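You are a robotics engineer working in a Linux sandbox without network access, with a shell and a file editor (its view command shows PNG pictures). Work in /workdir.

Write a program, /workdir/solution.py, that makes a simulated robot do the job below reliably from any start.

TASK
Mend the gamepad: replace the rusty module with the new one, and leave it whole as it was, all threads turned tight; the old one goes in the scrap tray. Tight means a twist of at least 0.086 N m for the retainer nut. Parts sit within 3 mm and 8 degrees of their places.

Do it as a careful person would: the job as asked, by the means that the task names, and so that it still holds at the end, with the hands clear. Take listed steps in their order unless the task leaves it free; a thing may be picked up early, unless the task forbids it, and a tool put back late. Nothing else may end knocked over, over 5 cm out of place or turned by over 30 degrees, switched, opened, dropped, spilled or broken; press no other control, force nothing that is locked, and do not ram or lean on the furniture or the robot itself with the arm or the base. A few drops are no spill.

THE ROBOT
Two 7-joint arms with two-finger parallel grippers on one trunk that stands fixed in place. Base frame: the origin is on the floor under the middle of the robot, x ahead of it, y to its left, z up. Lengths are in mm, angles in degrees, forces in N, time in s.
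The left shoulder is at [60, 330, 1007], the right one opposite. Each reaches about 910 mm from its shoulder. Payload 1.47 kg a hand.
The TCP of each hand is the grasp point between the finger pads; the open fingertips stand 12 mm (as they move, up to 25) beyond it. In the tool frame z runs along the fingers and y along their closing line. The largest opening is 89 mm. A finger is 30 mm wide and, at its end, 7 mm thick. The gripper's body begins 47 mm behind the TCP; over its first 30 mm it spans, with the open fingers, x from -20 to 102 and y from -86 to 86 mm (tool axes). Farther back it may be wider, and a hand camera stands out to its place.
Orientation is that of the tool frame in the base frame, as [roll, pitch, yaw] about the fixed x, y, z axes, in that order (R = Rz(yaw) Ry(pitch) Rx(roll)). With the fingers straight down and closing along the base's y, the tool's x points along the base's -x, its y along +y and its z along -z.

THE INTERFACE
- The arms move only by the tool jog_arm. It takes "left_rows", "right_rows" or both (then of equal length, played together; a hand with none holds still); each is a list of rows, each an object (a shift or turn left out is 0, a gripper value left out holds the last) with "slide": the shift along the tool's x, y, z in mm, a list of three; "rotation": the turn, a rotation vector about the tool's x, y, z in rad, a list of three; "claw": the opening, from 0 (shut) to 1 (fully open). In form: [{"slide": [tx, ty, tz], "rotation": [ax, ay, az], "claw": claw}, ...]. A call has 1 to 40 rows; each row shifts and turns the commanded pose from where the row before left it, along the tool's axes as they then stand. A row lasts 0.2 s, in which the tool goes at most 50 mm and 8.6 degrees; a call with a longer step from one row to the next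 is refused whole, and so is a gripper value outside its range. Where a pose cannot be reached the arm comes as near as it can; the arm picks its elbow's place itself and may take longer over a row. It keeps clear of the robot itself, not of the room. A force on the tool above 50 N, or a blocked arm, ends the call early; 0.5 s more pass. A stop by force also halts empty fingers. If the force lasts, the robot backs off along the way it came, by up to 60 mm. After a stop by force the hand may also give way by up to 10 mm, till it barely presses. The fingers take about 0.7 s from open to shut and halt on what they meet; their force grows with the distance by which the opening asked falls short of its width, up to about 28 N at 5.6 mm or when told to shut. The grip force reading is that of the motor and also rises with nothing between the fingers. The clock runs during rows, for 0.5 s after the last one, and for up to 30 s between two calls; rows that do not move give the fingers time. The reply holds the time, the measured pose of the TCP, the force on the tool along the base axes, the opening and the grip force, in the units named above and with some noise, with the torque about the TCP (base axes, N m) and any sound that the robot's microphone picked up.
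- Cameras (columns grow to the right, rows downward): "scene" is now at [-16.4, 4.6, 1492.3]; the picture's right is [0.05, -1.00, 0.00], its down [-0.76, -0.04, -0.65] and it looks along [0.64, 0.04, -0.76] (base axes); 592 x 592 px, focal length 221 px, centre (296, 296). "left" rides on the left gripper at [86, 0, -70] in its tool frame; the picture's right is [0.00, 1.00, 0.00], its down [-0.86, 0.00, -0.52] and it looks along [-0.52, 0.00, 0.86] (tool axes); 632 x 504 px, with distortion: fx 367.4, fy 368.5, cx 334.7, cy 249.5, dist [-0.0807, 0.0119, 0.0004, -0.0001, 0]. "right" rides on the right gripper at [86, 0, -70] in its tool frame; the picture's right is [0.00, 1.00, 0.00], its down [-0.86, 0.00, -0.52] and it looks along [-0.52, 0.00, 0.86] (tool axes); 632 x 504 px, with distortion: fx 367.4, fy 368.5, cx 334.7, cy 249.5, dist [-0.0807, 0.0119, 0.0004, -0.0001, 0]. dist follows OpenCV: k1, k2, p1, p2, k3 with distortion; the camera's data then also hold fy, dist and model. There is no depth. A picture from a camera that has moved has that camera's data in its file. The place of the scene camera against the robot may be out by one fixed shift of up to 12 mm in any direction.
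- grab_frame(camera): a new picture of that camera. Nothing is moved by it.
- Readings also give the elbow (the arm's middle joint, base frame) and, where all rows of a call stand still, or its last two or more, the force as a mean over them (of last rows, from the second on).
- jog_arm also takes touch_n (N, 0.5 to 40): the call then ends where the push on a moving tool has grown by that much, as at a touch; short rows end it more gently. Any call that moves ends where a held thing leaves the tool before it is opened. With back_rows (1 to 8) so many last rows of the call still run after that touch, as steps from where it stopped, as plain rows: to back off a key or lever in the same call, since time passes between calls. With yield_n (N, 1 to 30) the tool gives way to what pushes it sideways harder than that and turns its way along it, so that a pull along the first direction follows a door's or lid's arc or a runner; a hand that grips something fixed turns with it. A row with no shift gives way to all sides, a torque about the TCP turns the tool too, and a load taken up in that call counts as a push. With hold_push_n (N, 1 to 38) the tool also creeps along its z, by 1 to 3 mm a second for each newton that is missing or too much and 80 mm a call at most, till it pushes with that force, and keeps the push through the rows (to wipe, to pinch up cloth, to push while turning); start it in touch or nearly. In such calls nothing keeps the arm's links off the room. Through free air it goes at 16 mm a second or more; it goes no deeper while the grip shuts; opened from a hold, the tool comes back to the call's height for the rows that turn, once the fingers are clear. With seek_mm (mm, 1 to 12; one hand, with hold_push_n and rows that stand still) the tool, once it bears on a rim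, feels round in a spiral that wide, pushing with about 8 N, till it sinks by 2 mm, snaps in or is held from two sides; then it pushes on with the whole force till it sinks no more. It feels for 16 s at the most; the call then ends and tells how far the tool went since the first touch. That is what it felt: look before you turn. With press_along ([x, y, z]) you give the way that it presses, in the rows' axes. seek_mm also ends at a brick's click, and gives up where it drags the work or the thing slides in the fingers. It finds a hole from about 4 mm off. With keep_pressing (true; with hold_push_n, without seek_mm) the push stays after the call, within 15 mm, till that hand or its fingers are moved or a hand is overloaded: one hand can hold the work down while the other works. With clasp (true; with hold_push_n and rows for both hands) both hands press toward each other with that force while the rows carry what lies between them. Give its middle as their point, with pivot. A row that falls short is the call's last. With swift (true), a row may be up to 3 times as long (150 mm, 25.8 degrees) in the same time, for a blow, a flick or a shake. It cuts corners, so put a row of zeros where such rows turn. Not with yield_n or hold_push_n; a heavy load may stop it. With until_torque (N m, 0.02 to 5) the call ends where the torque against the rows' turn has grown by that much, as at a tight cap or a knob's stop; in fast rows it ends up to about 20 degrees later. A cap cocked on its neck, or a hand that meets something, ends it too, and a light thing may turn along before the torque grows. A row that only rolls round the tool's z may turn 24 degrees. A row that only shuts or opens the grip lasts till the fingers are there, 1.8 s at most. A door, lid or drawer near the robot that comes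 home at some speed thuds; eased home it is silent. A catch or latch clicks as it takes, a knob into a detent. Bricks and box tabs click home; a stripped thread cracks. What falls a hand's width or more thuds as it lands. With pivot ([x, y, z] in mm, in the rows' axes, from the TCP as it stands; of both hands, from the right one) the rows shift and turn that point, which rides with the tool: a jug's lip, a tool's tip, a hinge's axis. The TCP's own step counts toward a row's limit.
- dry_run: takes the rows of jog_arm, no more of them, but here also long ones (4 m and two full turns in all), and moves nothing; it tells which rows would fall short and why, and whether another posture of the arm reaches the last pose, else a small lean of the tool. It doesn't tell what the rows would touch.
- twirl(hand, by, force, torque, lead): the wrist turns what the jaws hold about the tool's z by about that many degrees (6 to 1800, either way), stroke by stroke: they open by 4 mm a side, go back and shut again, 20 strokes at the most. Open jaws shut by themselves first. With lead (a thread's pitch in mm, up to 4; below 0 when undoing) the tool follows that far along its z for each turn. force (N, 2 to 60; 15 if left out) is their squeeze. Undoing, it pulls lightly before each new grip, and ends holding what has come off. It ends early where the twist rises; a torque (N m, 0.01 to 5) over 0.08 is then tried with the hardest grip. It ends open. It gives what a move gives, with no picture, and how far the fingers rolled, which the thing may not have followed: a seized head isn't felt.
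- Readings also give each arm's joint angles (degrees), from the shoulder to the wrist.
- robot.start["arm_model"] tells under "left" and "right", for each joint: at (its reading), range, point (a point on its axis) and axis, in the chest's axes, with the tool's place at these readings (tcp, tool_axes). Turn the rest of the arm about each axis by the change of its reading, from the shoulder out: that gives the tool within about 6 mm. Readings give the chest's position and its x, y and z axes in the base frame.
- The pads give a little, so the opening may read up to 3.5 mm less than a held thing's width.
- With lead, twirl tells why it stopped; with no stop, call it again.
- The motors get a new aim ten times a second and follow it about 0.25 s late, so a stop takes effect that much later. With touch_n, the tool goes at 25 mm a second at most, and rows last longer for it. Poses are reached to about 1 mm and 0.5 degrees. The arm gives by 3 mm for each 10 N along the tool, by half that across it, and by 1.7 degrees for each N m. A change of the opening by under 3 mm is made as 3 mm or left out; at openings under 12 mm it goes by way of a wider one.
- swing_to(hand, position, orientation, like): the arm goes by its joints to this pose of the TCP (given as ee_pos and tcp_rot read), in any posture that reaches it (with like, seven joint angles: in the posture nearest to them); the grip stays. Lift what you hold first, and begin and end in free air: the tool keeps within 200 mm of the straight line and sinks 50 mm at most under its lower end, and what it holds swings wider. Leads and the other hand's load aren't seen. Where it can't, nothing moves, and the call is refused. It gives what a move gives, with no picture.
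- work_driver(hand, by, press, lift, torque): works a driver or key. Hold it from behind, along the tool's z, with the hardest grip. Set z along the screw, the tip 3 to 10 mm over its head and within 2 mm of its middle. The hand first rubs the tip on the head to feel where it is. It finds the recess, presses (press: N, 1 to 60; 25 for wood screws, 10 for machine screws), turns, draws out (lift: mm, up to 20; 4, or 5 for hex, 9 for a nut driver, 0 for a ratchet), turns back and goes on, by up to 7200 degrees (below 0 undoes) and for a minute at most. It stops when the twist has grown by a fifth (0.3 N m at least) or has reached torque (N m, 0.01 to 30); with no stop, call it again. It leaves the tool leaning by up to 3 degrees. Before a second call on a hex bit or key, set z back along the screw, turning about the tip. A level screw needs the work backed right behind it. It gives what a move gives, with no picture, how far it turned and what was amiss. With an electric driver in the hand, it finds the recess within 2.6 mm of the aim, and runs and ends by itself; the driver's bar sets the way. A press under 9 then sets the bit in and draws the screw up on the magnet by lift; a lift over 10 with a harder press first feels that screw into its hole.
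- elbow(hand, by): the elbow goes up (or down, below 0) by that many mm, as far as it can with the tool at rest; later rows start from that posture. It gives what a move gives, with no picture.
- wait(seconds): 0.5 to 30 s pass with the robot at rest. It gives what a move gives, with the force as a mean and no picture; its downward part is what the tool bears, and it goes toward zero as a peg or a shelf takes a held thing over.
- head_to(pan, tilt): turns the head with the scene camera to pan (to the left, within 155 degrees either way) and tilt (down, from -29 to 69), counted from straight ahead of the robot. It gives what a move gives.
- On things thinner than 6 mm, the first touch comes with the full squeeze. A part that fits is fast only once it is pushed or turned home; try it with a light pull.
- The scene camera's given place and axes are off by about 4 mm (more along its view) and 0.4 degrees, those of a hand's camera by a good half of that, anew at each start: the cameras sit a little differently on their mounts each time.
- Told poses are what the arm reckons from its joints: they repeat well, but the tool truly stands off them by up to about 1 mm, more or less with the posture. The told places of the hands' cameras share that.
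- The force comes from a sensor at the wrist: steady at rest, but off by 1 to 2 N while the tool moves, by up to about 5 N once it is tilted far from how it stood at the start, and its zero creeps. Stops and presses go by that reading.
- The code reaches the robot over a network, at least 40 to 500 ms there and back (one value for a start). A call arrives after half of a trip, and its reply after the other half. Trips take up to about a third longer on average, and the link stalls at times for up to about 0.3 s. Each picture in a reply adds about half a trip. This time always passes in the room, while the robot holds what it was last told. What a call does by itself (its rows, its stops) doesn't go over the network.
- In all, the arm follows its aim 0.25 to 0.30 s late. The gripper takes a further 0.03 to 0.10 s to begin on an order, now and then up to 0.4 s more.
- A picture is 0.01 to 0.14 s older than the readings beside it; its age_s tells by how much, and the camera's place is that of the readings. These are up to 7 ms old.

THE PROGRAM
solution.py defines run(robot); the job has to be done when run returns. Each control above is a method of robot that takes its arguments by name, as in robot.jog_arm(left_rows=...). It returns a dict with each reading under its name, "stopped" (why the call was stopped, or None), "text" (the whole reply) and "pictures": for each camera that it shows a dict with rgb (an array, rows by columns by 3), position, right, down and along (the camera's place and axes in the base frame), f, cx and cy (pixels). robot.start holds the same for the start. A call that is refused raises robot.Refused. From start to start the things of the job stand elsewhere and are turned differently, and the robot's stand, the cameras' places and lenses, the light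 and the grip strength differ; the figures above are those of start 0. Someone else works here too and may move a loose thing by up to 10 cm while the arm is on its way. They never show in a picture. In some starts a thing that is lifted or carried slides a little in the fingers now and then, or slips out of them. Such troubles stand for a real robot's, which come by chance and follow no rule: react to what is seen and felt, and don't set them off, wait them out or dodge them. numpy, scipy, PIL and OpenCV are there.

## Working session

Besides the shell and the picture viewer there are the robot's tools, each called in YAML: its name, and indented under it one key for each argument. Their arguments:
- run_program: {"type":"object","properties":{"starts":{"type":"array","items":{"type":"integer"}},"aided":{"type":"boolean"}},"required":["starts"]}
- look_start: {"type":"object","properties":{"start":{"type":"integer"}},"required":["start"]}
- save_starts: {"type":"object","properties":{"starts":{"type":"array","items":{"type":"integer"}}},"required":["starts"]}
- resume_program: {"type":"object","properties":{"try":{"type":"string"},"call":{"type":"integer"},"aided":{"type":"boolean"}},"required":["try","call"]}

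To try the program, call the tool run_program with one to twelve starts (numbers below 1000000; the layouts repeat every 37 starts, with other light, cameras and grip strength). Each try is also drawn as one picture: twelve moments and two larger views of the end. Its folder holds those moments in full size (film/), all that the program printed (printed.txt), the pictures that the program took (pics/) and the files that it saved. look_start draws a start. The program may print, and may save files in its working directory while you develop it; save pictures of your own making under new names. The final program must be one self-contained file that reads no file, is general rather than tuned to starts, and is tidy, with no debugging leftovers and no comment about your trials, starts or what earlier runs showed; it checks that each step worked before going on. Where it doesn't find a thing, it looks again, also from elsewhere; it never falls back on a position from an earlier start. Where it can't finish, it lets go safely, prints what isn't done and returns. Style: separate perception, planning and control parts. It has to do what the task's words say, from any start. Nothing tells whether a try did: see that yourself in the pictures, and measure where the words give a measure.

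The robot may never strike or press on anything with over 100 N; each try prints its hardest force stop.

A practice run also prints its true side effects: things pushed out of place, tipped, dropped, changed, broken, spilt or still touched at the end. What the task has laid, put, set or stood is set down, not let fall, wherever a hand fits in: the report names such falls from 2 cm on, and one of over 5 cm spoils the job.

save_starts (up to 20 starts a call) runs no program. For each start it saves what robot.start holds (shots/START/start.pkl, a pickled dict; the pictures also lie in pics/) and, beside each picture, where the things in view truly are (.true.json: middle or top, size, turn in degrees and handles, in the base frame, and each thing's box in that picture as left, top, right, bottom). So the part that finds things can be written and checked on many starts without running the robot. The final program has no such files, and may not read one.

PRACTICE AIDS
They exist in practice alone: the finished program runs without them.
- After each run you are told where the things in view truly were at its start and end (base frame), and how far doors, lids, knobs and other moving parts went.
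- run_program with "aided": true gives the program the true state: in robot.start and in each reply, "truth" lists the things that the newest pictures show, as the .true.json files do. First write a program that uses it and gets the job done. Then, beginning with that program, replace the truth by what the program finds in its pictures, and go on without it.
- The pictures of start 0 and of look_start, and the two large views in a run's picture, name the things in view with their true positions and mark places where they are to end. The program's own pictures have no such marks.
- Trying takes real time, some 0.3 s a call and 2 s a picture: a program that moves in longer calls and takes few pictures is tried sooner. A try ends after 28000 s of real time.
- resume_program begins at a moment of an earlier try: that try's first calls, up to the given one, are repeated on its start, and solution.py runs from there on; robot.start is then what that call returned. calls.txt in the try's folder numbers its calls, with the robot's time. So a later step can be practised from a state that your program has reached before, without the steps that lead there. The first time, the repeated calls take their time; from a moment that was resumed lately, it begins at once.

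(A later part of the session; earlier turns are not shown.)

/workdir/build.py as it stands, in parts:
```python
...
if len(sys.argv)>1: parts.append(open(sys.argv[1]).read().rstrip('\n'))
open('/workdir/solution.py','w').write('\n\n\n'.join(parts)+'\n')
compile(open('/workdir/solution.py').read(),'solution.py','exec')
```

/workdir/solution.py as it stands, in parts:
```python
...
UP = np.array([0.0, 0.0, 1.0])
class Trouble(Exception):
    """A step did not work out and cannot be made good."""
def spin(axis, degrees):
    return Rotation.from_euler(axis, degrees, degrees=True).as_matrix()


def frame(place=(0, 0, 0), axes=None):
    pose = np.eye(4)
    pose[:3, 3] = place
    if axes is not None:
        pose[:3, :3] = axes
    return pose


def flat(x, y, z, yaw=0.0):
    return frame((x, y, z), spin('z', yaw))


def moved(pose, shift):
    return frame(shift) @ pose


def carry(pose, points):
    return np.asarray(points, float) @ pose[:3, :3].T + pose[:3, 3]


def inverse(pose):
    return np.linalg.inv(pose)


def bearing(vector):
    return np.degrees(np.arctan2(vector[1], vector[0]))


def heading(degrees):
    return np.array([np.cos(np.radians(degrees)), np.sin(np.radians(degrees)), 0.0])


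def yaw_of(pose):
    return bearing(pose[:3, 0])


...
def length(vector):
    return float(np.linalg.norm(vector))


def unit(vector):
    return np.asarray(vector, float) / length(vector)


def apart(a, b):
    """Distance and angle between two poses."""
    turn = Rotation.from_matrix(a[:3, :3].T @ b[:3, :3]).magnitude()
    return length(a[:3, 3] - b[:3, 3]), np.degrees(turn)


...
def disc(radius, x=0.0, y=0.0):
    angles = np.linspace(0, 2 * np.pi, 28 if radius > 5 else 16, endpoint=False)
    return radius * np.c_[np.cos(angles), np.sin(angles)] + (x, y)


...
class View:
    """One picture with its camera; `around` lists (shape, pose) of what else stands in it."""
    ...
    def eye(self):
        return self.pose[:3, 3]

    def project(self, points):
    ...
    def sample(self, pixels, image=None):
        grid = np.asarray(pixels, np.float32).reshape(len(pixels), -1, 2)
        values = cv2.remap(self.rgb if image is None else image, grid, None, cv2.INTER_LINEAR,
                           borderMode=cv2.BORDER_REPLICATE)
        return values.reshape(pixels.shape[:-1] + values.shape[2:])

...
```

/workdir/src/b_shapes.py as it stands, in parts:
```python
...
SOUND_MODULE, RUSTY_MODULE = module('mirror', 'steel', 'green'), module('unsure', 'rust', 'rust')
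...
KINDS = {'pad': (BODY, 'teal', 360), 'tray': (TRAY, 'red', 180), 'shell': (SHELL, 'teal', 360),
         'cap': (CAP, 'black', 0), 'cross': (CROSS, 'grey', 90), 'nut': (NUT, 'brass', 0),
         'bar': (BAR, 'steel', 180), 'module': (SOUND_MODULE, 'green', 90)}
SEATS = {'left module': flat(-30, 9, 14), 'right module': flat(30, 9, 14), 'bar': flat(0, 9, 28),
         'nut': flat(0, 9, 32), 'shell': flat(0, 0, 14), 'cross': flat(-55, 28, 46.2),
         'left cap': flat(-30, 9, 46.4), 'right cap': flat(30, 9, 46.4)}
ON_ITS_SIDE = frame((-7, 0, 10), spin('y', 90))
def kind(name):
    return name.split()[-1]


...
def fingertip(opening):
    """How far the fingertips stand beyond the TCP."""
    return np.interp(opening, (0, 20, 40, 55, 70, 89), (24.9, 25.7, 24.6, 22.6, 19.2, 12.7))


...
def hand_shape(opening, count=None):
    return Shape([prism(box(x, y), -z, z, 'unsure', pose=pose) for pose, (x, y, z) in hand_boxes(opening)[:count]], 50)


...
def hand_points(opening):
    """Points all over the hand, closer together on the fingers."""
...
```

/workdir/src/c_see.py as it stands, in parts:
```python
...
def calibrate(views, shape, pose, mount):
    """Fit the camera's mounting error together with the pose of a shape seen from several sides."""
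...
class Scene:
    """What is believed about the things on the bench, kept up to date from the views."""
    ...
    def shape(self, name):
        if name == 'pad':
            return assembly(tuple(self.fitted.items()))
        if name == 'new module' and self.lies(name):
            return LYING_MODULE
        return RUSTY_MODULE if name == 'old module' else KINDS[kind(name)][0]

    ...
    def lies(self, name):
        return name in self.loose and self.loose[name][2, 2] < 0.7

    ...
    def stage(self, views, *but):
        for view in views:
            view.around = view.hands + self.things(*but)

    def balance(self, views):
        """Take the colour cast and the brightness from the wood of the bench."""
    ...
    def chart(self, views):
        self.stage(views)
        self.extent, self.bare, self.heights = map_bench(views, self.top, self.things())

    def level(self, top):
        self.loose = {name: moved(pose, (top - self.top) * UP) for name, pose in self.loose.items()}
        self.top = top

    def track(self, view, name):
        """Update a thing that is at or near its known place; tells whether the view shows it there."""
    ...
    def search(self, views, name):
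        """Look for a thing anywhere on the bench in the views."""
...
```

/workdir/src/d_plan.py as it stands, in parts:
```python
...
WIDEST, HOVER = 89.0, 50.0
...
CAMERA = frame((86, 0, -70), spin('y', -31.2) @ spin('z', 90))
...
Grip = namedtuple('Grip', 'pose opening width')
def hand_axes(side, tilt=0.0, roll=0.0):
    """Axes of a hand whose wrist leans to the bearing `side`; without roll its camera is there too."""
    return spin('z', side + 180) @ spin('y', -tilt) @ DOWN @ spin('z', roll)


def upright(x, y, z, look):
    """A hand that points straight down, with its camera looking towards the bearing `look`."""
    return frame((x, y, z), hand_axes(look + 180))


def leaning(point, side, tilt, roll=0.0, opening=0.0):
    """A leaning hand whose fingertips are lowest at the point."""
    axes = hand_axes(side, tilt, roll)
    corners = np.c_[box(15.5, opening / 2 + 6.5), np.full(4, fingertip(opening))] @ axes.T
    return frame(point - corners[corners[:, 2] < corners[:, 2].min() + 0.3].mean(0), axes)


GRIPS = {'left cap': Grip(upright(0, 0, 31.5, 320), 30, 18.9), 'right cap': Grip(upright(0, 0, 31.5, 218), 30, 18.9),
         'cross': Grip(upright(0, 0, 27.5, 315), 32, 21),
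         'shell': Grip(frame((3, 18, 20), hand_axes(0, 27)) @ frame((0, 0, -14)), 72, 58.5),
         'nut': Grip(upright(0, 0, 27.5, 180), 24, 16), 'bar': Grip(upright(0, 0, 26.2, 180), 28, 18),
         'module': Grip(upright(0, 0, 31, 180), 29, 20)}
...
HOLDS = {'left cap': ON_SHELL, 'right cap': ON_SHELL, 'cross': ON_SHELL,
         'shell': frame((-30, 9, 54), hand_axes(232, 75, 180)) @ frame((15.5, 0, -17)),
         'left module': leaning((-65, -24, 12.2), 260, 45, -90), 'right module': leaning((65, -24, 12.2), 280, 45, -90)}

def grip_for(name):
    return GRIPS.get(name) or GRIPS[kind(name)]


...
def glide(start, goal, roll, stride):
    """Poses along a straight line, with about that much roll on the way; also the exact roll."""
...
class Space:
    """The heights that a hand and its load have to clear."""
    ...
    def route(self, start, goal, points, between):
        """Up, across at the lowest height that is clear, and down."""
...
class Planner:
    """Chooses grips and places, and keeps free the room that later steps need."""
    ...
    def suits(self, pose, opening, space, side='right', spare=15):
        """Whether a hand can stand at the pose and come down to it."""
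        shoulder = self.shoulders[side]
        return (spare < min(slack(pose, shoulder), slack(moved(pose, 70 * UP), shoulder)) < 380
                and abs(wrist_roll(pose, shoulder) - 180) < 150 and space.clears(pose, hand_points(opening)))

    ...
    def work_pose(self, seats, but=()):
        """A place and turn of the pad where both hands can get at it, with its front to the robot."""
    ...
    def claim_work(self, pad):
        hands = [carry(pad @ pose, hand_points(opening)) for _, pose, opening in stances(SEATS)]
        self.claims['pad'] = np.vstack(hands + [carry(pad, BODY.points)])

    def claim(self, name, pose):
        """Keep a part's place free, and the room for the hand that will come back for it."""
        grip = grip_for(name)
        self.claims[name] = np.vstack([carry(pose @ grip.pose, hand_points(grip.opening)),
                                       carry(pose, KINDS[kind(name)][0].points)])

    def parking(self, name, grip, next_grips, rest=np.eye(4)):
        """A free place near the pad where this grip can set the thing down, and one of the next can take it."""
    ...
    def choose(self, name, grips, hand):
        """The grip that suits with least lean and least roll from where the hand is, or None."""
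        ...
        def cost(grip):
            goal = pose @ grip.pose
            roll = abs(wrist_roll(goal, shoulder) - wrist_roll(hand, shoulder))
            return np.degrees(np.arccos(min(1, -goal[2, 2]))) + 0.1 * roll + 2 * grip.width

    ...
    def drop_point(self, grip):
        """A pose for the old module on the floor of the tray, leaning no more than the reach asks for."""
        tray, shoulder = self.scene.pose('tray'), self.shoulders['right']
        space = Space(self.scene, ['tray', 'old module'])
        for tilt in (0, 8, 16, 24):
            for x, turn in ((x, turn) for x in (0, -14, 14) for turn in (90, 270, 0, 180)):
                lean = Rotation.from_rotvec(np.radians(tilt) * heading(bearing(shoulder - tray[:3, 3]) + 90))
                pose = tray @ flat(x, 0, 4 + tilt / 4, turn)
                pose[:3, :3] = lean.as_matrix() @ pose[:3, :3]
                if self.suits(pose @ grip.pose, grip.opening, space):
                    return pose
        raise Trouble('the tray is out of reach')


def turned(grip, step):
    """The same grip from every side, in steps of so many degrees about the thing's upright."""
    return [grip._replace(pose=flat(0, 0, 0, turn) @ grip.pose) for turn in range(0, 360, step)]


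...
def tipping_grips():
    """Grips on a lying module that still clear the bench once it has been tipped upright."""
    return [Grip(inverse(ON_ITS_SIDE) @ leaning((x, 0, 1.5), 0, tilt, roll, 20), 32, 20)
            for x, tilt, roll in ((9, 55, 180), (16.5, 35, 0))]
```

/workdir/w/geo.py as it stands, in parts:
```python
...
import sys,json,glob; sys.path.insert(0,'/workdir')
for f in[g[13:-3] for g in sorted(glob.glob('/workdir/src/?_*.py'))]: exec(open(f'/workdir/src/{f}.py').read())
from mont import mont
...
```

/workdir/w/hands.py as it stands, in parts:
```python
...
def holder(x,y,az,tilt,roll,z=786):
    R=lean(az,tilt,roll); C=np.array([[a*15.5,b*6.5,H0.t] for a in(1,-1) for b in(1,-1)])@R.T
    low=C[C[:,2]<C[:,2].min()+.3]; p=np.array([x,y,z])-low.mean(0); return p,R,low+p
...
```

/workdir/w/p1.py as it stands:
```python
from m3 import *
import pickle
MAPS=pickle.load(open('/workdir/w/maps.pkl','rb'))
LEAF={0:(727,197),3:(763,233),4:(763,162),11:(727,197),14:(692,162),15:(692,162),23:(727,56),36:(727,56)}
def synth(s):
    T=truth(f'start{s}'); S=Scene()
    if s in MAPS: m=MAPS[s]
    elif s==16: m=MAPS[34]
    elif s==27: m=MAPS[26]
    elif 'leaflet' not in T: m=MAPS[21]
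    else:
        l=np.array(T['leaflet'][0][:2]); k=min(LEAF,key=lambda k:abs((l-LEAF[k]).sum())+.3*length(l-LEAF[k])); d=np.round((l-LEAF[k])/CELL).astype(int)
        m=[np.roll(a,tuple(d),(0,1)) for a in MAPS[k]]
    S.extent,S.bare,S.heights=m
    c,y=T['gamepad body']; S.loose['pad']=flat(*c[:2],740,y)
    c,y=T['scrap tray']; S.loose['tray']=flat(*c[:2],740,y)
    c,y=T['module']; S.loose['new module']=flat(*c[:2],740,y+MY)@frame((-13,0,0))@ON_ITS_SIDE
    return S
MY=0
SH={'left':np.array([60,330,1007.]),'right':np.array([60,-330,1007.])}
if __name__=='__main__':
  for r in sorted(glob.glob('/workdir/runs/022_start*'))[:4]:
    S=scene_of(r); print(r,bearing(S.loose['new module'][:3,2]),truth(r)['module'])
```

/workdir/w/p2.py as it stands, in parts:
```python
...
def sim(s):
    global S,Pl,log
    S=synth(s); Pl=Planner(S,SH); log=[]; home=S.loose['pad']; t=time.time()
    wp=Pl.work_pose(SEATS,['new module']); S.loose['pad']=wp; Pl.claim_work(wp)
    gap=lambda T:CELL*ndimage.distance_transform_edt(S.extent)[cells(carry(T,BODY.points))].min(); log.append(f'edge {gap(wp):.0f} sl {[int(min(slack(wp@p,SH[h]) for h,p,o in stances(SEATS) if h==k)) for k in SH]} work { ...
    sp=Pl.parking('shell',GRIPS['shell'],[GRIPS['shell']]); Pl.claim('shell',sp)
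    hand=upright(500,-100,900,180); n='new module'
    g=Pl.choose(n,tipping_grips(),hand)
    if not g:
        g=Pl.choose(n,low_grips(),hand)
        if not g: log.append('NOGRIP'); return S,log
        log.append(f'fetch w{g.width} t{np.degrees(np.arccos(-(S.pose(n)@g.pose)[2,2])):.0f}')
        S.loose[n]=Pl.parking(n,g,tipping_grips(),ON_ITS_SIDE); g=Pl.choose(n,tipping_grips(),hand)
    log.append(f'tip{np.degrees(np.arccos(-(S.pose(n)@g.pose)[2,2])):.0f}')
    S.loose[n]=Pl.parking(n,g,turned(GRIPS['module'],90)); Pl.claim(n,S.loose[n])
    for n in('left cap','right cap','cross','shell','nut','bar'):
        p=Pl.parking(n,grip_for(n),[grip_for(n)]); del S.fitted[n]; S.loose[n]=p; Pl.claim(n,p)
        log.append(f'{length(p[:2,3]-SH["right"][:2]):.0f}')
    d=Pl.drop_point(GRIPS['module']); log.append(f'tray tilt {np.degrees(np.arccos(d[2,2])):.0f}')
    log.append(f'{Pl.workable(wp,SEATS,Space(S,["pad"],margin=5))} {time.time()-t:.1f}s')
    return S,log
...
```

View /workdir/v/a.png

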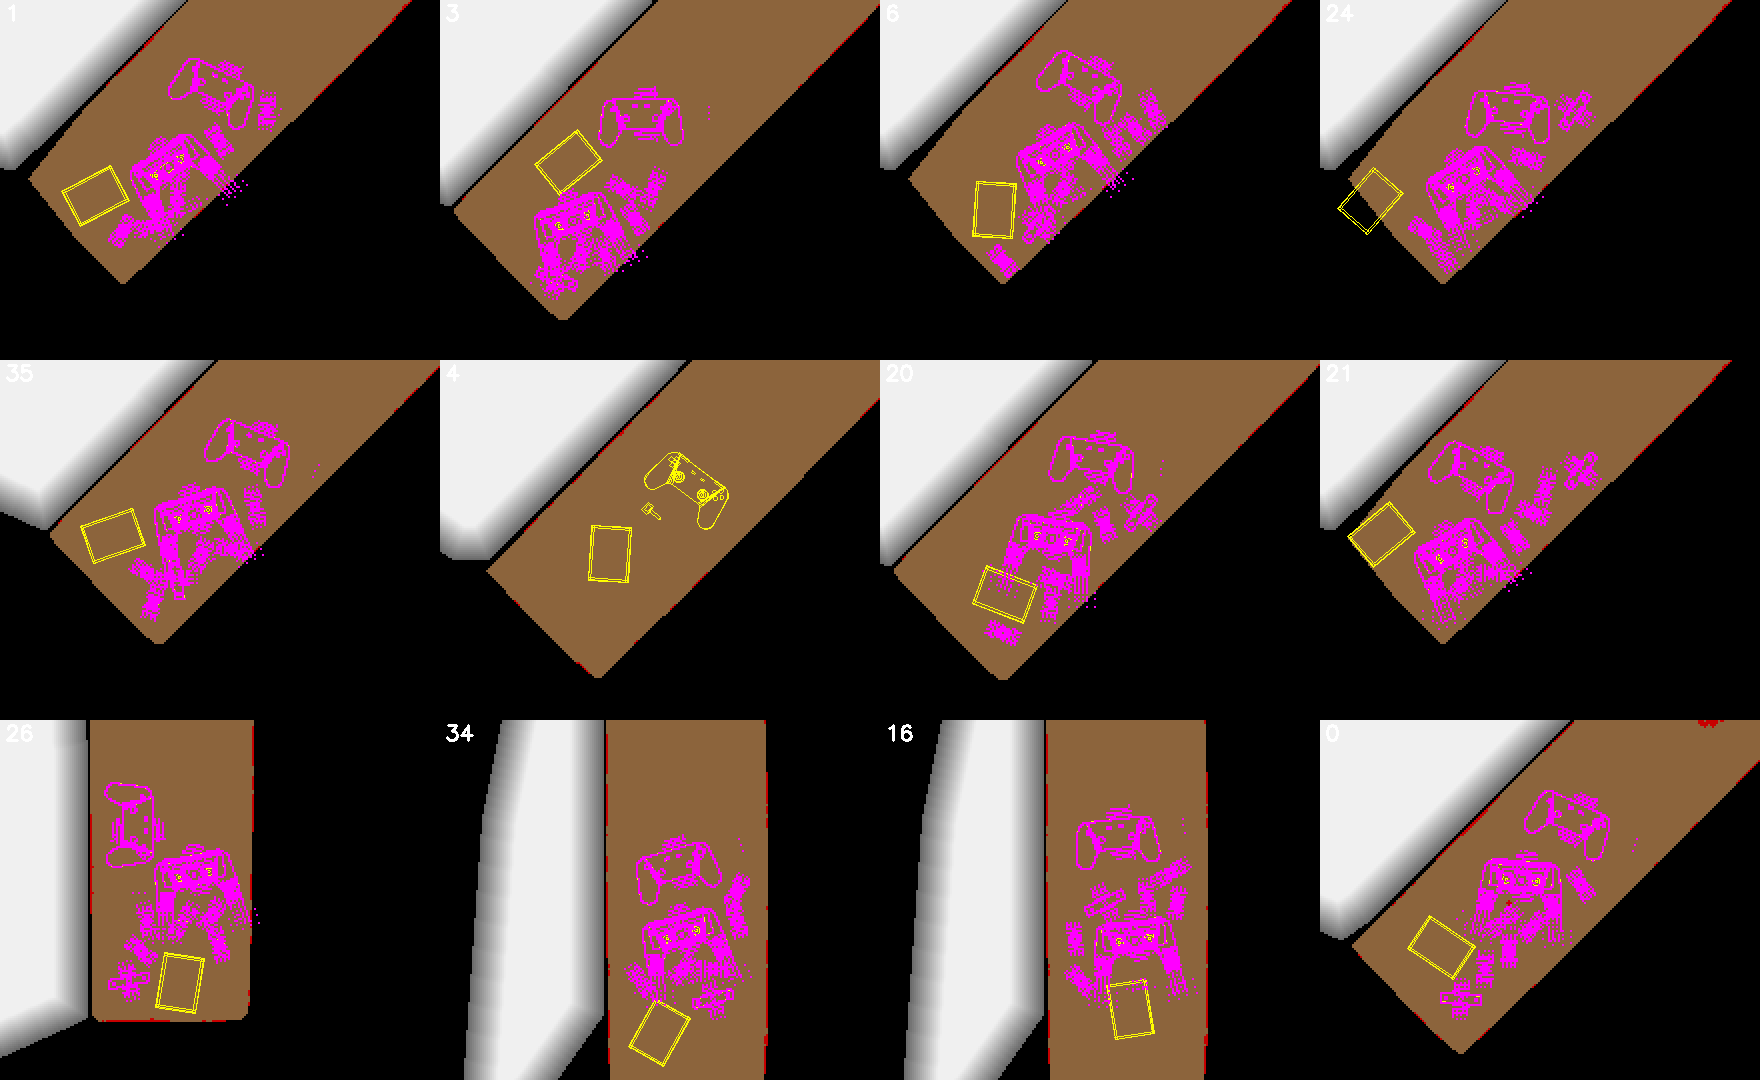

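```bash
cd /workdir && python3 - <<'E'
p='src/d_plan.py'; s=open(p).read()
s=s.replace("Grip(frame((3, 18, 20), hand_axes(0, 27)) @ frame((0, 0, -14)), 72, 58.5)","Grip(leaning((6, 18, 5.6), 0, 27, 180, 58.5), 72, 58.5)")
s=s.replace('''def turned(grip, step):
    """The same grip from every side, in steps of so many degrees about the thing's upright."""
    return [grip._replace(pose=flat(0, 0, 0, turn) @ grip.pose) for turn in range(0, 360, step)]
''','''def turns(name):
    """The turns about its upright that leave a thing looking the same."""
    return [flat(0, 0, 0, turn) for turn in range(0, 360, KINDS[kind(name)][2] or 30)]


def standing_grips(name, height=0.0):
    """Grips on a thing that stands on the bench, the usual one first."""
    if name in ('pad', 'shell'):
        usual = grip_for('shell')
        poses = [usual.pose, leaning((-6, 18, 5.6), 180, 27, 180, 58.5), upright(0, 18, 36, 0), upright(0, 18, 36, 180)]
        return [usual._replace(pose=moved(pose, height * UP)) for pose in poses]
    return [grip_for(name)._replace(pose=turn @ grip_for(name).pose) for turn in turns(name)]
''')
s=s.replace("return np.degrees(np.arccos(min(1, -goal[2, 2]))) + 0.1 * roll + 2 * grip.width","return np.degrees(np.arccos(min(1, -goal[2, 2]))) + 0.1 * roll + 2 * grip.width - 50 * (grip is grips[0])")
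open(p,'w').write(s)
p='w/p2.py'; s=open(p).read()
s=s.replace("turned(GRIPS['module'],90)","standing_grips(n)"); open(p,'w').write(s)
E
cat > src/e_move.py <<'E'
# ======================================================================================
# Control
# ======================================================================================

def row(step):
    return {'slide': step[:3, 3].tolist(), 'rotation': Rotation.from_matrix(step[:3, :3]).as_rotvec().tolist()}


class Arm:
    """One arm and its hand. Every move starts from the measured pose, so errors do not add up."""

    def __init__(self, robot, side, readings):
        self.robot, self.side, self.readings = robot, side, readings
        self.shoulder = np.add(readings['chest position'], readings['arm_model'][side]['point'][0])

    def read(self, name):
        return np.array(self.readings[f'{self.side}_{name}'], float)

    @property
    def pose(self):
        return frame(self.read('ee_pos'), spin('xyz', self.read('tcp_rot')))

    @property
    def height(self):
        return self.read('ee_pos')[2]

    @property
    def width(self):
        return float(self.read('width'))

    @property
    def force(self):
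        return self.read('wrist_force')

    @property
    def stopped(self):
        return self.readings['stopped']

    @property
    def heard(self):
        return 'heard' in self.readings['text']

    @property
    def pushing_way(self):
        """The way to aim so that the arm, which gives unevenly, pushes straight down."""
        return unit(0.38 * heading(bearing(self.shoulder - self.pose[:3, 3])) - UP)

    def play(self, rows, **options):
        for first in range(0, len(rows), 40):
            self.readings.update(self.robot.jog_arm(**{f'{self.side}_rows': rows[first:first + 40]}, **options))
            if self.stopped:
                break

    def path(self, goals, stride=45.0):
        return path(self.pose, self.read('joint angles')[6], self.shoulder, goals, stride)

    def follow(self, poses, opening=None, **options):
        rows = [row(inverse(a) @ b) for a, b in zip(poses, poses[1:])]
        if opening is not None:
            rows[0]['claw'] = min(1.0, opening / WIDEST)
        self.play(rows, **options)

    def go(self, *goals, opening=None, stride=45.0):
        """Move through free air."""
        self.follow(self.path(goals, stride), opening)
        miss, turn = apart(self.pose, goals[-1])
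        if self.stopped or miss > 10 or turn > 4:
            raise Trouble(f'the {self.side} hand did not get to its goal: {self.stopped or "out of reach"}')

    def shift(self, vector, stride=45.0, **options):
        self.follow(self.path([moved(self.pose, vector)], stride), **options)

    def settle(self, goal, within=0.6):
        for _ in range(4):
            miss = goal[:3, 3] - self.pose[:3, 3]
            if length(miss[:2]) < within and abs(miss[2]) < 0.8:
                break
            self.follow(self.path([goal]))

    def lower(self, goal, beyond=0.0, slow=3.0):
        """Go to the goal, the last part and so much beyond it gently; tells whether that touched."""
        near = moved(goal, slow * UP)
        poses = self.path([near])[:-1] if self.height > near[2, 3] else [self.pose]
        self.follow(poses + glide(poses[-1], moved(goal, -beyond * UP), 0, 1.6)[0], touch_n=4.0)
        return bool(self.stopped)

    def grip(self, opening):
        self.play([{'claw': min(1.0, opening / WIDEST)}])

    def press(self, force, rows=6, **options):
        along = self.pose[:3, :3].T @ self.pushing_way
        self.play([{}] * rows, hold_push_n=force, press_along=along.tolist(), **options)

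    def pull(self, limit):
        """Pull upwards, harder and harder, till what the hand holds comes loose."""
        start, way = self.height, -self.pushing_way
        for step in (5, 3, 3, 3, 3, 3, 3, 3):
            self.shift(step * way, 3.0)
            if self.stopped or self.heard or self.height > start + 4 or -self.force[2] > limit:
                break
        return not self.stopped and (self.heard or (self.height > start + 3 and -self.force[2] < 2))

    def roll(self, degrees, sink=0.0, rate=23.0, **options):
        count = int(np.ceil(abs(degrees) / rate))
        self.play([row(flat(0, 0, sink / count, degrees / count))] * count, **options)


Load = namedtuple('Load', 'name pose grip')


class Hands:
    """Looking, taking, carrying and setting down with the right hand, and holding with the left."""

    STATIONS = ((450, -200), (520, 60), (720, -10), (720, -280))
    RESTS = {'left': frame((390, 420, 1110), hand_axes(185, 0, -90)), 'right': upright(520, -460, 980, 200)}

    def __init__(self, robot):
        self.robot, self.readings = robot, dict(robot.start)
        self.worker, self.holder = Arm(robot, 'right', self.readings), Arm(robot, 'left', self.readings)
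        self.scene = Scene()
        self.planner = Planner(self.scene, {arm.side: arm.shoulder for arm in (self.worker, self.holder)})
        self.load, self.holding = None, None

    def look(self):
        self.readings.update(self.robot.grab_frame(camera='right'))
        picture = self.readings.pop('pictures')['right']
        hands = [(hand_shape(round(self.worker.width), 8), self.worker.pose), (hand_shape(0), self.holder.pose)]
        self.follow_load()
        return View(picture, hands, self.scene.gain).mount(self.scene.mount)

    def look_down(self, x, y, height=1200.0):
        self.travel(self.worker, frame((x, y, height), hand_axes(0) @ spin('z', 90)) @ inverse(CAMERA),
                    None if self.load else WIDEST)
        return self.look()

    def locate(self, name):
        """Find a thing at or near its known place, else anywhere; tells whether the hand stayed put."""
        view = self.look()
        if self.scene.track(view, name) or self.scene.search([view], name):
            return True
        print(f'The {name} is not where it was; looking for it.')
        self.let_pad_go()
        x, y = self.scene.pose(name)[:2, 3]
        for station in ((x, y, 1020), (x, y), *self.STATIONS):
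            if self.scene.search([self.look_down(*station)], name):
                return False
        raise Trouble(f'the {name} is nowhere in sight')

    def follow_load(self):
        if self.load and self.load.name in self.scene.loose:
            self.scene.loose[self.load.name] = self.worker.pose @ self.load.pose

    def travel(self, arm, goal, opening=None):
        """Move a hand, with its load, over everything that is in the way."""
        other = self.holder if arm is self.worker else self.worker
        load = self.load if arm is self.worker else None
        points = hand_points(round(max(arm.width, opening or 0)))
        if load:
            points = np.vstack([points, carry(load.pose, self.scene.shape(load.name).points[::5])])
        space = Space(self.scene, [load.name] if load else [], carry(other.pose, hand_points(round(other.width))))
        stations = space.route(arm.pose, goal, points, lambda rise, fall: arm.path([rise, fall], 15.0)[-1:0:-1])
        arm.go(*stations, opening=opening, stride=25.0 if load and load.name == 'pad' else 45.0)
        self.follow_load()

    def reach_for(self, name, choose):
        """Hover over a thing until it is seen right below; gives the grip that was chosen."""
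        for _ in range(4):
            grip = choose()
            if grip is None:
                raise Trouble(f'no grip suits the {name}')
            goal = self.scene.pose(name) @ grip.pose
            self.travel(self.worker, moved(goal, HOVER * UP), grip.opening)
            stayed = self.locate('pad' if name in self.scene.fitted else name)
            miss, turn = apart(goal, self.scene.pose(name) @ grip.pose)
            if stayed and miss < 10 and turn < 10:
                return grip
        raise Trouble(f'the {name} does not stay put')

    def take(self, name, grip):
        worker, goal = self.worker, self.scene.pose(name) @ grip.pose
        if worker.lower(goal, slow=0.0) and worker.height > goal[2, 3] + 2.5:
            raise Trouble(f'the hand met something on its way to the {name}')
        worker.settle(goal, 0.8)
        worker.grip(0)
        if abs(worker.width - grip.width) > 3.5:
            raise Trouble(f'the fingers missed the {name}')
        offset = carry(inverse(worker.pose), goal[:3, 3]) * (1, 0, 1)
        self.load = Load(name, moved(inverse(grip.pose), offset), grip)

    def pick(self, name, grips):
        self.take(name, self.reach_for(name, lambda: self.planner.choose(name, grips(), self.worker.pose)))
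        self.worker.shift(12 * UP, 6.0)

    def let_load_go(self):
        self.follow_load()
        load, self.load = self.load, None
        self.worker.grip(load.grip.opening)

    def set_down(self, pose):
        """Stand the load at a pose on the bench, and draw the hand away."""
        name, goal = self.load.name, pose @ inverse(self.load.pose)
        self.travel(self.worker, moved(goal, 25 * UP))
        touched = self.worker.lower(goal, beyond=8)
        if not touched or self.worker.height > goal[2, 3] + 6:
            raise Trouble(f'the {name} did not come to rest on the bench')
        self.let_load_go()
        self.scene.loose[name] = moved(pose, (self.scene.pose(name) - pose)[:3, 3] * (1, 1, 0))
        self.worker.go(moved(self.worker.pose, HOVER * UP))

    def bring_holder(self, hold):
        """Bring the left hand just over the place where it is to bear on the pad."""
        self.let_pad_go()
        self.travel(self.worker, self.RESTS['right'])
        self.travel(self.holder, moved(self.scene.pose('pad') @ hold, 18 * UP), 0)

    def bear_down(self, hold):
        goal = self.scene.pose('pad') @ hold
        self.holder.go(moved(goal, 7 * UP))
        self.holder.settle(moved(goal, 7 * UP))
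        if not self.holder.lower(goal, beyond=6, slow=7) or abs(self.holder.height - goal[2, 3]) > 4:
            raise Trouble('the left hand did not find the pad')
        self.holding = hold
        self.holder.press(36, keep_pressing=True)

    def let_pad_go(self):
        if self.holding is not None:
            self.holding = None
            self.holder.shift(-max(self.holder.force[2], 0) / 1.8 * self.holder.pushing_way, 4.0)
            self.holder.shift(18 * UP, 9.0)

    def send_holder_home(self):
        self.let_pad_go()
        if apart(self.holder.pose, self.RESTS['left'])[0] > 30:
            self.travel(self.worker, self.RESTS['right'])
            self.travel(self.holder, self.RESTS['left'], 0)
E
cat > src/f_job.py <<'E'
# ======================================================================================
# The job
# ======================================================================================

class Job(Hands):
    """The steps of the repair. Each checks its outcome and may be begun again after a mishap."""

    def survey(self):
        for arm in (self.holder, self.worker):
            arm.go(moved(arm.pose, max(0.0, 1110 - arm.height) * UP))
        self.holder.go(self.RESTS['left'], opening=0)
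        scene, views = self.scene, [self.look_down(x, y) for x, y in self.STATIONS]
        scene.balance(views)
        scene.chart(views)
        for name in ('pad', 'tray', 'new module'):
            if not scene.search(views, name):
                raise Trouble(f'the {name} is nowhere in sight')
        scene.chart(views)

    def move_pad(self, pose):
        height = 14.0 if 'shell' in self.scene.fitted else -3.0

        def grips():
            space = Space(self.scene, ['pad'], margin=5)
            return [grip for grip in standing_grips('pad', height) if self.planner.suits(pose @ grip.pose, grip.opening, space)]

        self.pick('pad', grips)
        self.home = getattr(self, 'home', moved(self.scene.pose('pad'), (self.scene.top - self.scene.pose('pad')[2, 3]) * UP))
        self.set_down(pose)

    def place_pad(self):
        self.move_pad(self.planner.work_pose(SEATS, ['new module']))

    def gauge(self):
        """Feel how high the bench is, and learn from the pad how the camera sits on the hand."""
        scene, worker = self.scene, self.worker
        x, y = carry(scene.pose('pad'), (0, -50, 0))[:2]
        goal = upright(x, y, scene.top + fingertip(0), yaw_of(scene.pose('pad')) + 270)
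        self.travel(worker, moved(goal, 40 * UP), 0)
        if not worker.lower(goal, beyond=25, slow=10):
            raise Trouble('the bench was not felt')
        scene.level(worker.height - fingertip(0))
        x, y = carry(scene.pose('pad'), (0, 10, 0))[:2]
        stop, views = bearing(np.subtract((x, y), worker.shoulder[:2])), []
        for look, height in ((290, 140), (235, 230), (180, 140), (125, 140), (70, 230)):
            self.travel(worker, upright(x, y, scene.top + height, stop + look), WIDEST)
            views.append(self.look())
        scene.stage(views, 'pad')
        mount, pose, share = calibrate(views, scene.shape('pad'), scene.pose('pad'), scene.mount)
        if share < 0.5:
            raise Trouble('the views of the pad do not agree')
        scene.mount, scene.loose['pad'] = mount, pose
        self.planner.claim_work(pose)
        self.planner.claim('shell', self.planner.parking('shell', grip_for('shell'), standing_grips('shell')))

    def park(self, next_grips=None, rest=np.eye(4)):
        name = self.load.name
        pose = self.planner.parking(name, self.load.grip, next_grips or standing_grips(name), rest)
        self.set_down(pose)
        self.planner.claim(name, pose)

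    def stand_module(self):
        name = 'new module'
        for _ in range(5):
            if not self.scene.lies(name):
                return
            if self.planner.choose(name, tipping_grips(), self.worker.pose):
                self.pick(name, tipping_grips)
                self.park()
                self.locate(name)
            else:
                self.pick(name, low_grips)
                self.park(tipping_grips(), ON_ITS_SIDE)
        raise Trouble('the new module does not stand up')

    def loosened(self, seat, name):
        self.scene.loose[name] = self.scene.pose(seat)
        del self.scene.fitted[seat]
        self.load = self.load._replace(name=name)

    def pull_off(self, seat, name):
        hold, grip = HOLDS[seat], grip_for(seat)
        if self.holding is not hold:
            self.bring_holder(hold)
            self.reach_for(seat, lambda: grip)
            self.bear_down(hold)
        self.take(seat, self.reach_for(seat, lambda: grip))
        over = self.worker.pose
        if not self.worker.pull(33):
            raise Trouble(f'the {name} did not come loose')
        self.loosened(seat, name)
        if seat == 'shell':
            self.let_pad_go()
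            self.holder.shift(110 * heading(bearing(-self.holder.pose[:3, 2])))
        self.lift_off(over)

    def lift_off(self, over):
        self.worker.follow(self.worker.path([moved(over, (self.worker.height + 2 - over[2, 3]) * UP),
                                             moved(over, HOVER * UP)]), touch_n=6.0)
        if self.worker.stopped or self.worker.force[2] < -2.2:
            raise Trouble(f'the {self.load.name} is caught')
        self.follow_load()

    def take_off(self, name):
        self.pull_off(name, name)
        self.park()

    def unscrew(self):
        self.send_holder_home()
        worker, usual = self.worker, grip_for('nut')
        grip = usual._replace(pose=flat(0, 0, 0, self.nut_look(-STROKE / 2)) @ upright(0, 0, 27.5, 0))
        self.take('nut', self.reach_for('nut', lambda: grip))
        over = worker.pose
        for stroke in range(16):
            if stroke == 0:
                worker.shift(5 * worker.pushing_way)
            worker.roll(-STROKE, sink=-0.8 * STROKE / 360)
            if stroke == 0:
                worker.shift(-5 * worker.pushing_way)
            start = worker.height
            worker.shift(4 * UP)
            if worker.force[2] > -1.2 and worker.height > start + 2.5:
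                break
            worker.shift(-4 * UP)
            worker.grip(grip.opening)
            worker.roll(STROKE)
            worker.grip(0)
        else:
            raise Trouble('the nut does not come off')
        self.loosened('nut', 'nut')
        self.lift_off(worker.pose)
        self.park()

    def nut_look(self, roll):
        """The bearing, in the pad's axes, of a hand rolled so far from the middle of its range."""
        return bearing(self.worker.shoulder - self.scene.pose('nut')[:3, 3]) + roll - yaw_of(self.scene.pose('pad'))

    def lift_bar(self):
        self.take('bar', self.reach_for('bar', lambda: grip_for('bar')))
        self.loosened('bar', 'bar')
        self.lift_off(self.worker.pose)
        self.park()

    def find_rust(self):
        self.travel(self.worker, moved(self.scene.pose('pad') @ SEATS['bar'] @ grip_for('bar').pose, 90 * UP), WIDEST)
        view = self.look()
        self.scene.track(view, 'pad')
        green = {}
        for seat in ('left module', 'right module'):
            lid = carry(self.scene.pose(seat), np.c_[disc(5.5), np.full(28, 14)])
            red, leaf, _ = np.median(view.sample(view.project(lid)), 0)
            green[seat] = leaf > red
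        if sum(green.values()) != 1:
            raise Trouble('it is not clear which module is rusty')
        self.rusty = min(green, key=green.get)
        self.scene.fitted[self.rusty] = RUSTY_MODULE

    def scrap_module(self):
        self.pull_off(self.rusty, 'old module')
        self.send_holder_home()
        self.travel(self.worker, moved(self.planner.drop_point(self.load.grip) @ inverse(self.load.pose), 70 * UP))
        self.locate('tray')
        self.set_down(self.planner.drop_point(self.load.grip))

    def steps(self):
        return [('find the things', self.survey), ('put the pad to hand', self.place_pad), ('gauge the bench', self.gauge),
                ('stand the new module up', self.stand_module),
                *[(f'take off the {name}', partial(self.take_off, name)) for name in ('left cap', 'right cap', 'cross', 'shell')],
                ('unscrew the nut', self.unscrew), ('lift off the bar', self.lift_bar),
                ('find the rusty module', self.find_rust), ('scrap the rusty module', self.scrap_module)]


STROKE = 270.0
E
cat > t/dev.py <<'E'
import pickle, time, traceback, sys, os, inspect
RESUME=None; STOP=None
#CONFIG
class Spy:
    def __init__(s,robot,n): s._r=robot; s.n=n; s.start=robot.start; s.Refused=robot.Refused; s.f=open('log.txt','w')
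    def log(s,*a): print(*a,file=s.f,flush=True)
    def __getattr__(s,name):
        fn=getattr(s._r,name)
        def call(**k):
            who='>'.join([f.function for f in inspect.stack(0)[1:9] if f.function not in('play','follow','run','<lambda>','<listcomp>','<module>','dev_run')][:4][::-1])
            r=fn(**k); s.n+=1; s.last=r
            if name=='grab_frame': s.log(s.n,who,'PIC'); return r
            h='left' if 'left_rows' in k or k.get('hand')=='left' else 'right'
            x=[l for l in r['text'].split('\n') if not l.startswith(('stopped in','left_','right_','t:','chest','head','left joints','right joints'))]
            s.log(s.n,who,h[0].upper(),'t',r['t'],r.get(h+'_ee_pos'),'F',r.get(h+'_wrist_force'),'Mz',r[h+'_moment'][2],'w',r[h+'_width'],('STOP '+r['stopped'][:70]) if r['stopped'] else '',*x,('q '+str([round(q) for q in r[h+'_joint angles']])) if 'travel' in who else '')
            return r
        return call
def dev_run(robot):
    state=pickle.load(open(RESUME,'rb')) if RESUME else None
    spy=Spy(robot,state['n'] if state else 0)
    if state: spy.start={**state['readings'],**robot.start}
    job=Job(spy); first=0
    if state:
        job.scene.__dict__.update(state['scene']); job.planner.claims=state['claims']; first=state['k']
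        job.scene.fitted={n:RUSTY_MODULE if r else KINDS[kind(n)][0] for n,r in state['fitted']}
        job.__dict__.update(state['job']); job.holding=HOLDS[state['holding']] if state['holding'] else None
    acc=Scene.accept
    def accept(self,name,pose,share):
        old=self.loose.get(name); spy.log('    see',name,pose[:3,3].round(1),round(yaw_of(pose),1),'share',round(share,2),'' if old is None else (pose[:3,3]-old[:3,3]).round(1)); return acc(self,name,pose,share)
    Scene.accept=accept
    globals()['LOG']=spy.log
    steps=job.steps()
    for k in range(first,len(steps) if STOP is None else STOP):
        text,step=steps[k]; spy.log('=====',k,text,'call',spy.n)
        pickle.dump(dict(n=spy.n,k=k,readings={a:b for a,b in job.readings.items() if a!='pictures'},scene={a:b for a,b in job.scene.__dict__.items() if a!='fitted'},
            fitted=[(n,sh is RUSTY_MODULE) for n,sh in job.scene.fitted.items()],claims=job.planner.claims,holding=next((n for n,h in HOLDS.items() if h is job.holding),None),
            job={a:b for a,b in job.__dict__.items() if a not in('robot','readings','worker','holder','scene','planner','load','holding')}),open(f'ck{k}.pkl','wb'))
        try: getattr(job,'persist',lambda s:s())(step)
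        except Exception as e:
            spy.log(traceback.format_exc()); print('FAILED step',k,text,repr(e)); spy.grab_frame(camera='right'); spy.grab_frame(camera='scene'); return
    spy.log('mount',job.scene.mount.round(2),'top',job.scene.top)
    k=len(steps) if STOP is None else STOP
    pickle.dump(dict(n=spy.n,k=k,readings={a:b for a,b in job.readings.items() if a!='pictures'},scene={a:b for a,b in job.scene.__dict__.items() if a!='fitted'},
            fitted=[(n,sh is RUSTY_MODULE) for n,sh in job.scene.fitted.items()],claims=job.planner.claims,holding=next((n for n,h in HOLDS.items() if h is job.holding),None),
            job={a:b for a,b in job.__dict__.items() if a not in('robot','readings','worker','holder','scene','planner','load','holding')}),open(f'ck{k}.pkl','wb'))
    spy.log('=====',k,'end call',spy.n); print('done to step',k)
run=dev_run
E
cat > mk.py <<'E'
"""mk.py [run:step] [stop] [extra.py]: dev build"""
import sys,glob,pickle
parts=[open(f).read().rstrip('\n') for f in sorted(glob.glob('/workdir/src/?_*.py'))]
cfg=''
for a in sys.argv[1:]:
    if ':' in a:
        r,k=a.split(':'); d=glob.glob(f'/workdir/runs/{r}*' if '_' not in r else f'/workdir/runs/{r}')[0]; f=f'{d}/ck{k}.pkl'; cfg+=f'RESUME={f!r}\n'; print('resume',d.split('/')[-1],'call',pickle.load(open(f,'rb'))['n'])
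    elif a.isdigit(): cfg+=f'STOP={a}\n'
    else: cfg+=open(a).read()+'\n'
parts.append(open('/workdir/t/dev.py').read().replace('#CONFIG',cfg))
open('/workdir/solution.py','w').write('\n\n\n'.join(parts)+'\n'); compile(open('/workdir/solution.py').read(),'solution.py','exec')
E
python3 mk.py
```

```text
(no output)
```

run_program:
  starts: [0]

```text
start 0: the program ran to its end; ended at 6 s after 5 calls; force stops 0; side effects: none; picture: runs/023_start0/film.png
truly, at the start (base frame, mm): gamepad body middle [634.0, -49.0, 766.0], turned -58.0 degrees; module middle [783.0, -92.0, 750.0], turned -171.0 degrees; top shell middle [634.0, -49.0, 770.0], turned -58.0 degrees; direction cross middle [629.0, 13.0, 791.0], turned -58.0 degrees; thumb cap middle [626.0, -19.0, 795.0], turned -58.0 degrees; thumb cap middle [658.0, -70.0, 795.0], turned -58.0 degrees; scrap tray top [503.0, 95.0, 744.0], turned -124.0 degrees; scrap tray middle [503.0, 95.0, 751.0], turned -124.0 degrees; leaflet middle [727.0, 197.0, 873.0], turned -45.0 degrees
truly, at the end (base frame, mm): gamepad body middle [634.0, -49.0, 766.0], turned -58.0 degrees; module middle [783.0, -92.0, 750.0], turned -171.0 degrees; top shell middle [634.0, -49.0, 770.0], turned -58.0 degrees; direction cross middle [629.0, 13.0, 791.0], turned -58.0 degrees; thumb cap middle [626.0, -19.0, 795.0], turned -58.0 degrees; thumb cap middle [658.0, -70.0, 795.0], turned -58.0 degrees; scrap tray top [503.0, 95.0, 744.0], turned -124.0 degrees; scrap tray middle [503.0, 95.0, 751.0], turned -124.0 degrees; leaflet middle [727.0, 197.0, 873.0], turned -45.0 degrees
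FAILED step 0 find the things Trouble('the left hand did not get to its goal: out of reach')
```

```bash
cd /workdir && cut -c1-400 runs/023_start0/log.txt | head; head -3 runs/022_start0/printed.txt
```

```text
===== 0 find the things call 0
1 _run_code>survey>go L t 1.1 [419.0, 196.9, 1110.1] F [0.2, 0.2, -0.2] Mz -0.01 w 88.8  
2 _run_code>survey>go R t 2.4 [431.7, -166.7, 1109.8] F [0.2, 0.1, 0.3] Mz 0.0 w 88.8  
3 _run_code>survey>go L t 5.5 [410.6, 267.2, 1109.7] F [0.6, -0.1, 0.1] Mz -0.01 w 0.0  left hand out of reach, approached as far as the arm can: row 11 (row 11: the arm would meet the robot's body; short by 7.0 mm and 8.0 degrees) 
Traceback (most recent call last):
  File "solution.py", line 1359, in dev_run
    try: getattr(job,'persist',lambda s:s())(step)
         ~~~~~~~~~~~~~~~~~~~~~~~~~~~~~~~~~~~^^^^^^
  File "solution.py", line 1359, in <lambda>
    try: getattr(job,'persist',lambda s:s())(step)
[  58.4  -46.4  -45.2  115.7  -31.1   99.3 -161.8] [  -5.9  508.1 1235.8]
```

```bash
cd /workdir && python3 -c "
import pickle
d=pickle.load(open('shots/0/start.pkl','rb'))
for k,v in d['arm_model']['left'].items(): print(k,v)
"; python3 - <<'E'
p='/workdir/src/e_move.py'; s=open(p).read()
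s=s.replace("""        self.shoulder = np.add(readings['chest position'], readings['arm_model'][side]['point'][0])
""","""        model = readings['arm_model'][side]
        self.shoulder = np.add(readings['chest position'], model['point'][0])
        self.sense = np.sign(np.dot(model['axis'][6], model['tool_axes'][2]))
""")
s=s.replace("path(self.pose, self.read('joint angles')[6],","path(self.pose, self.sense * self.read('joint angles')[6],")
open(p,'w').write(s)
p='/workdir/t/dev.py'; s=open(p).read()
s=s.replace("'dev_run')","'dev_run','_run_code')"); open(p,'w').write(s)
E
python3 mk.py
```

```text
at [72.26, -26.41, -40.87, 116.9, -16.88, 83.92, -143.56]
range [[-175.0, 175.0], [-116.0, 118.0], [-175.0, 175.0], [-3.0, 181.0], [-175.0, 175.0], [-95.0, 178.0], [-175.0, 175.0]]
point [[60.0, 330.0, 0.0], [60.0, 330.0, 0.0], [20.3, 454.1, 262.4], [63.8, 430.7, 280.1], [358.0, 242.6, 317.7], [358.0, 242.6, 317.7], [419.1, 197.3, 220.7]]
axis [[0.0, 0.0, -1.0], [0.9524, 0.3048, 0.0], [0.1355, -0.4236, -0.8957], [0.5417, 0.7886, -0.291], [-0.8011, 0.5891, 0.1054], [0.5922, 0.8058, -0.0024], [0.001, 0.0022, 1.0]]
slides [False, False, False, False, False, False, False]
tcp [418.9, 197.0, 70.9]
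tool_axes [[-1.0, -0.0021, 0.001], [-0.0021, 1.0, -0.0022], [-0.001, -0.0022, -1.0]]
```

run_program:
  starts: [0]

```text
start 0: the program ran to its end; ended at 29 s after 14 calls; force stops 0; side effects: none; picture: runs/024_start0/film.png
truly, at the start (base frame, mm): gamepad body middle [634.0, -49.0, 766.0], turned -58.0 degrees; module middle [783.0, -92.0, 750.0], turned -171.0 degrees; top shell middle [634.0, -49.0, 770.0], turned -58.0 degrees; direction cross middle [629.0, 13.0, 791.0], turned -58.0 degrees; thumb cap middle [626.0, -19.0, 795.0], turned -58.0 degrees; thumb cap middle [658.0, -70.0, 795.0], turned -58.0 degrees; scrap tray top [503.0, 95.0, 744.0], turned -124.0 degrees; scrap tray middle [503.0, 95.0, 751.0], turned -124.0 degrees; leaflet middle [727.0, 197.0, 873.0], turned -45.0 degrees
truly, at the end (base frame, mm): gamepad body middle [634.0, -49.0, 766.0], turned -58.0 degrees; module middle [783.0, -92.0, 750.0], turned -171.0 degrees; top shell middle [634.0, -49.0, 770.0], turned -58.0 degrees; direction cross middle [629.0, 13.0, 791.0], turned -58.0 degrees; thumb cap middle [626.0, -19.0, 795.0], turned -58.0 degrees; thumb cap middle [658.0, -70.0, 795.0], turned -58.0 degrees; scrap tray top [503.0, 95.0, 744.0], turned -124.0 degrees; leaflet middle [727.0, 197.0, 873.0], turned -45.0 degrees; scrap tray middle [503.0, 95.0, 751.0], turned -124.0 degrees
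FAILED step 1 put the pad to hand Trouble('the right hand did not get to its goal: out of reach')
```

```bash
cd /workdir && cut -c1-400 runs/024_start0/log.txt | head -24
```

```text
===== 0 find the things call 0
1 survey>go L t 1.1 [418.1, 197.1, 1110.2] F [0.1, 0.0, -0.2] Mz -0.01 w 88.8  
2 survey>go R t 2.4 [431.4, -166.1, 1110.5] F [0.1, 0.1, 0.0] Mz 0.0 w 88.8  
3 survey>go L t 5.8 [389.8, 419.8, 1109.8] F [0.4, -0.4, 0.1] Mz 0.0 w 0.0  
4 survey>look_down>travel>go R t 11.5 [413.4, -200.0, 1095.5] F [0.1, 0.1, 0.3] Mz 0.0 w 88.8  q [23, -43, 3, 143, -14, 52, 32]
5 _run_module_as_main>survey>look_down>look PIC
6 survey>look_down>travel>go R t 14.1 [482.3, 60.6, 1094.9] F [-0.2, -0.1, 0.2] Mz 0.02 w 88.8  q [22, 3, 30, 101, -30, 59, 63]
7 _run_module_as_main>survey>look_down>look PIC
8 survey>look_down>travel>go R t 16.5 [683.4, -10.3, 1096.9] F [0.0, 0.0, 0.4] Mz 0.01 w 88.8  q [16, 26, 22, 73, -31, 59, 44]
9 _run_module_as_main>survey>look_down>look PIC
10 survey>look_down>travel>go R t 19.3 [682.3, -279.3, 1096.3] F [-0.2, -0.3, 0.3] Mz 0.03 w 88.8  q [-11, 6, 17, 101, -7, 42, 9]
11 _run_module_as_main>survey>look_down>look PIC
    see pad [636.5 -48.2 740. ] -58.2 share 0.98 
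    see tray [505.5  94.8 740. ] 55.7 share 0.84 
    see new module [804.5 -87.9 750. ] -170.3 share 0.92 
===== 1 put the pad to hand call 11
12 pick>reach_for>travel>go R t 28.2 [657.6, -86.1, 1094.6] F [0.0, 0.1, 0.2] Mz 0.01 w 72.2  right hand out of reach, approached as far as the arm can: row 13 (row 13: the arm is stretched; short by 14.0 mm and 7.0 degrees) q [5, 49, 33, 29, -5, 102, -73]
Traceback (most recent call last):
  File "solution.py", line 1361, in dev_run
    try: getattr(job,'persist',lambda s:s())(step)
         ~~~~~~~~~~~~~~~~~~~~~~~~~~~~~~~~~~~^^^^^^
  File "solution.py", line 1361, in <lambda>
    try: getattr(job,'persist',lambda s:s())(step)
                                        ~^^
```

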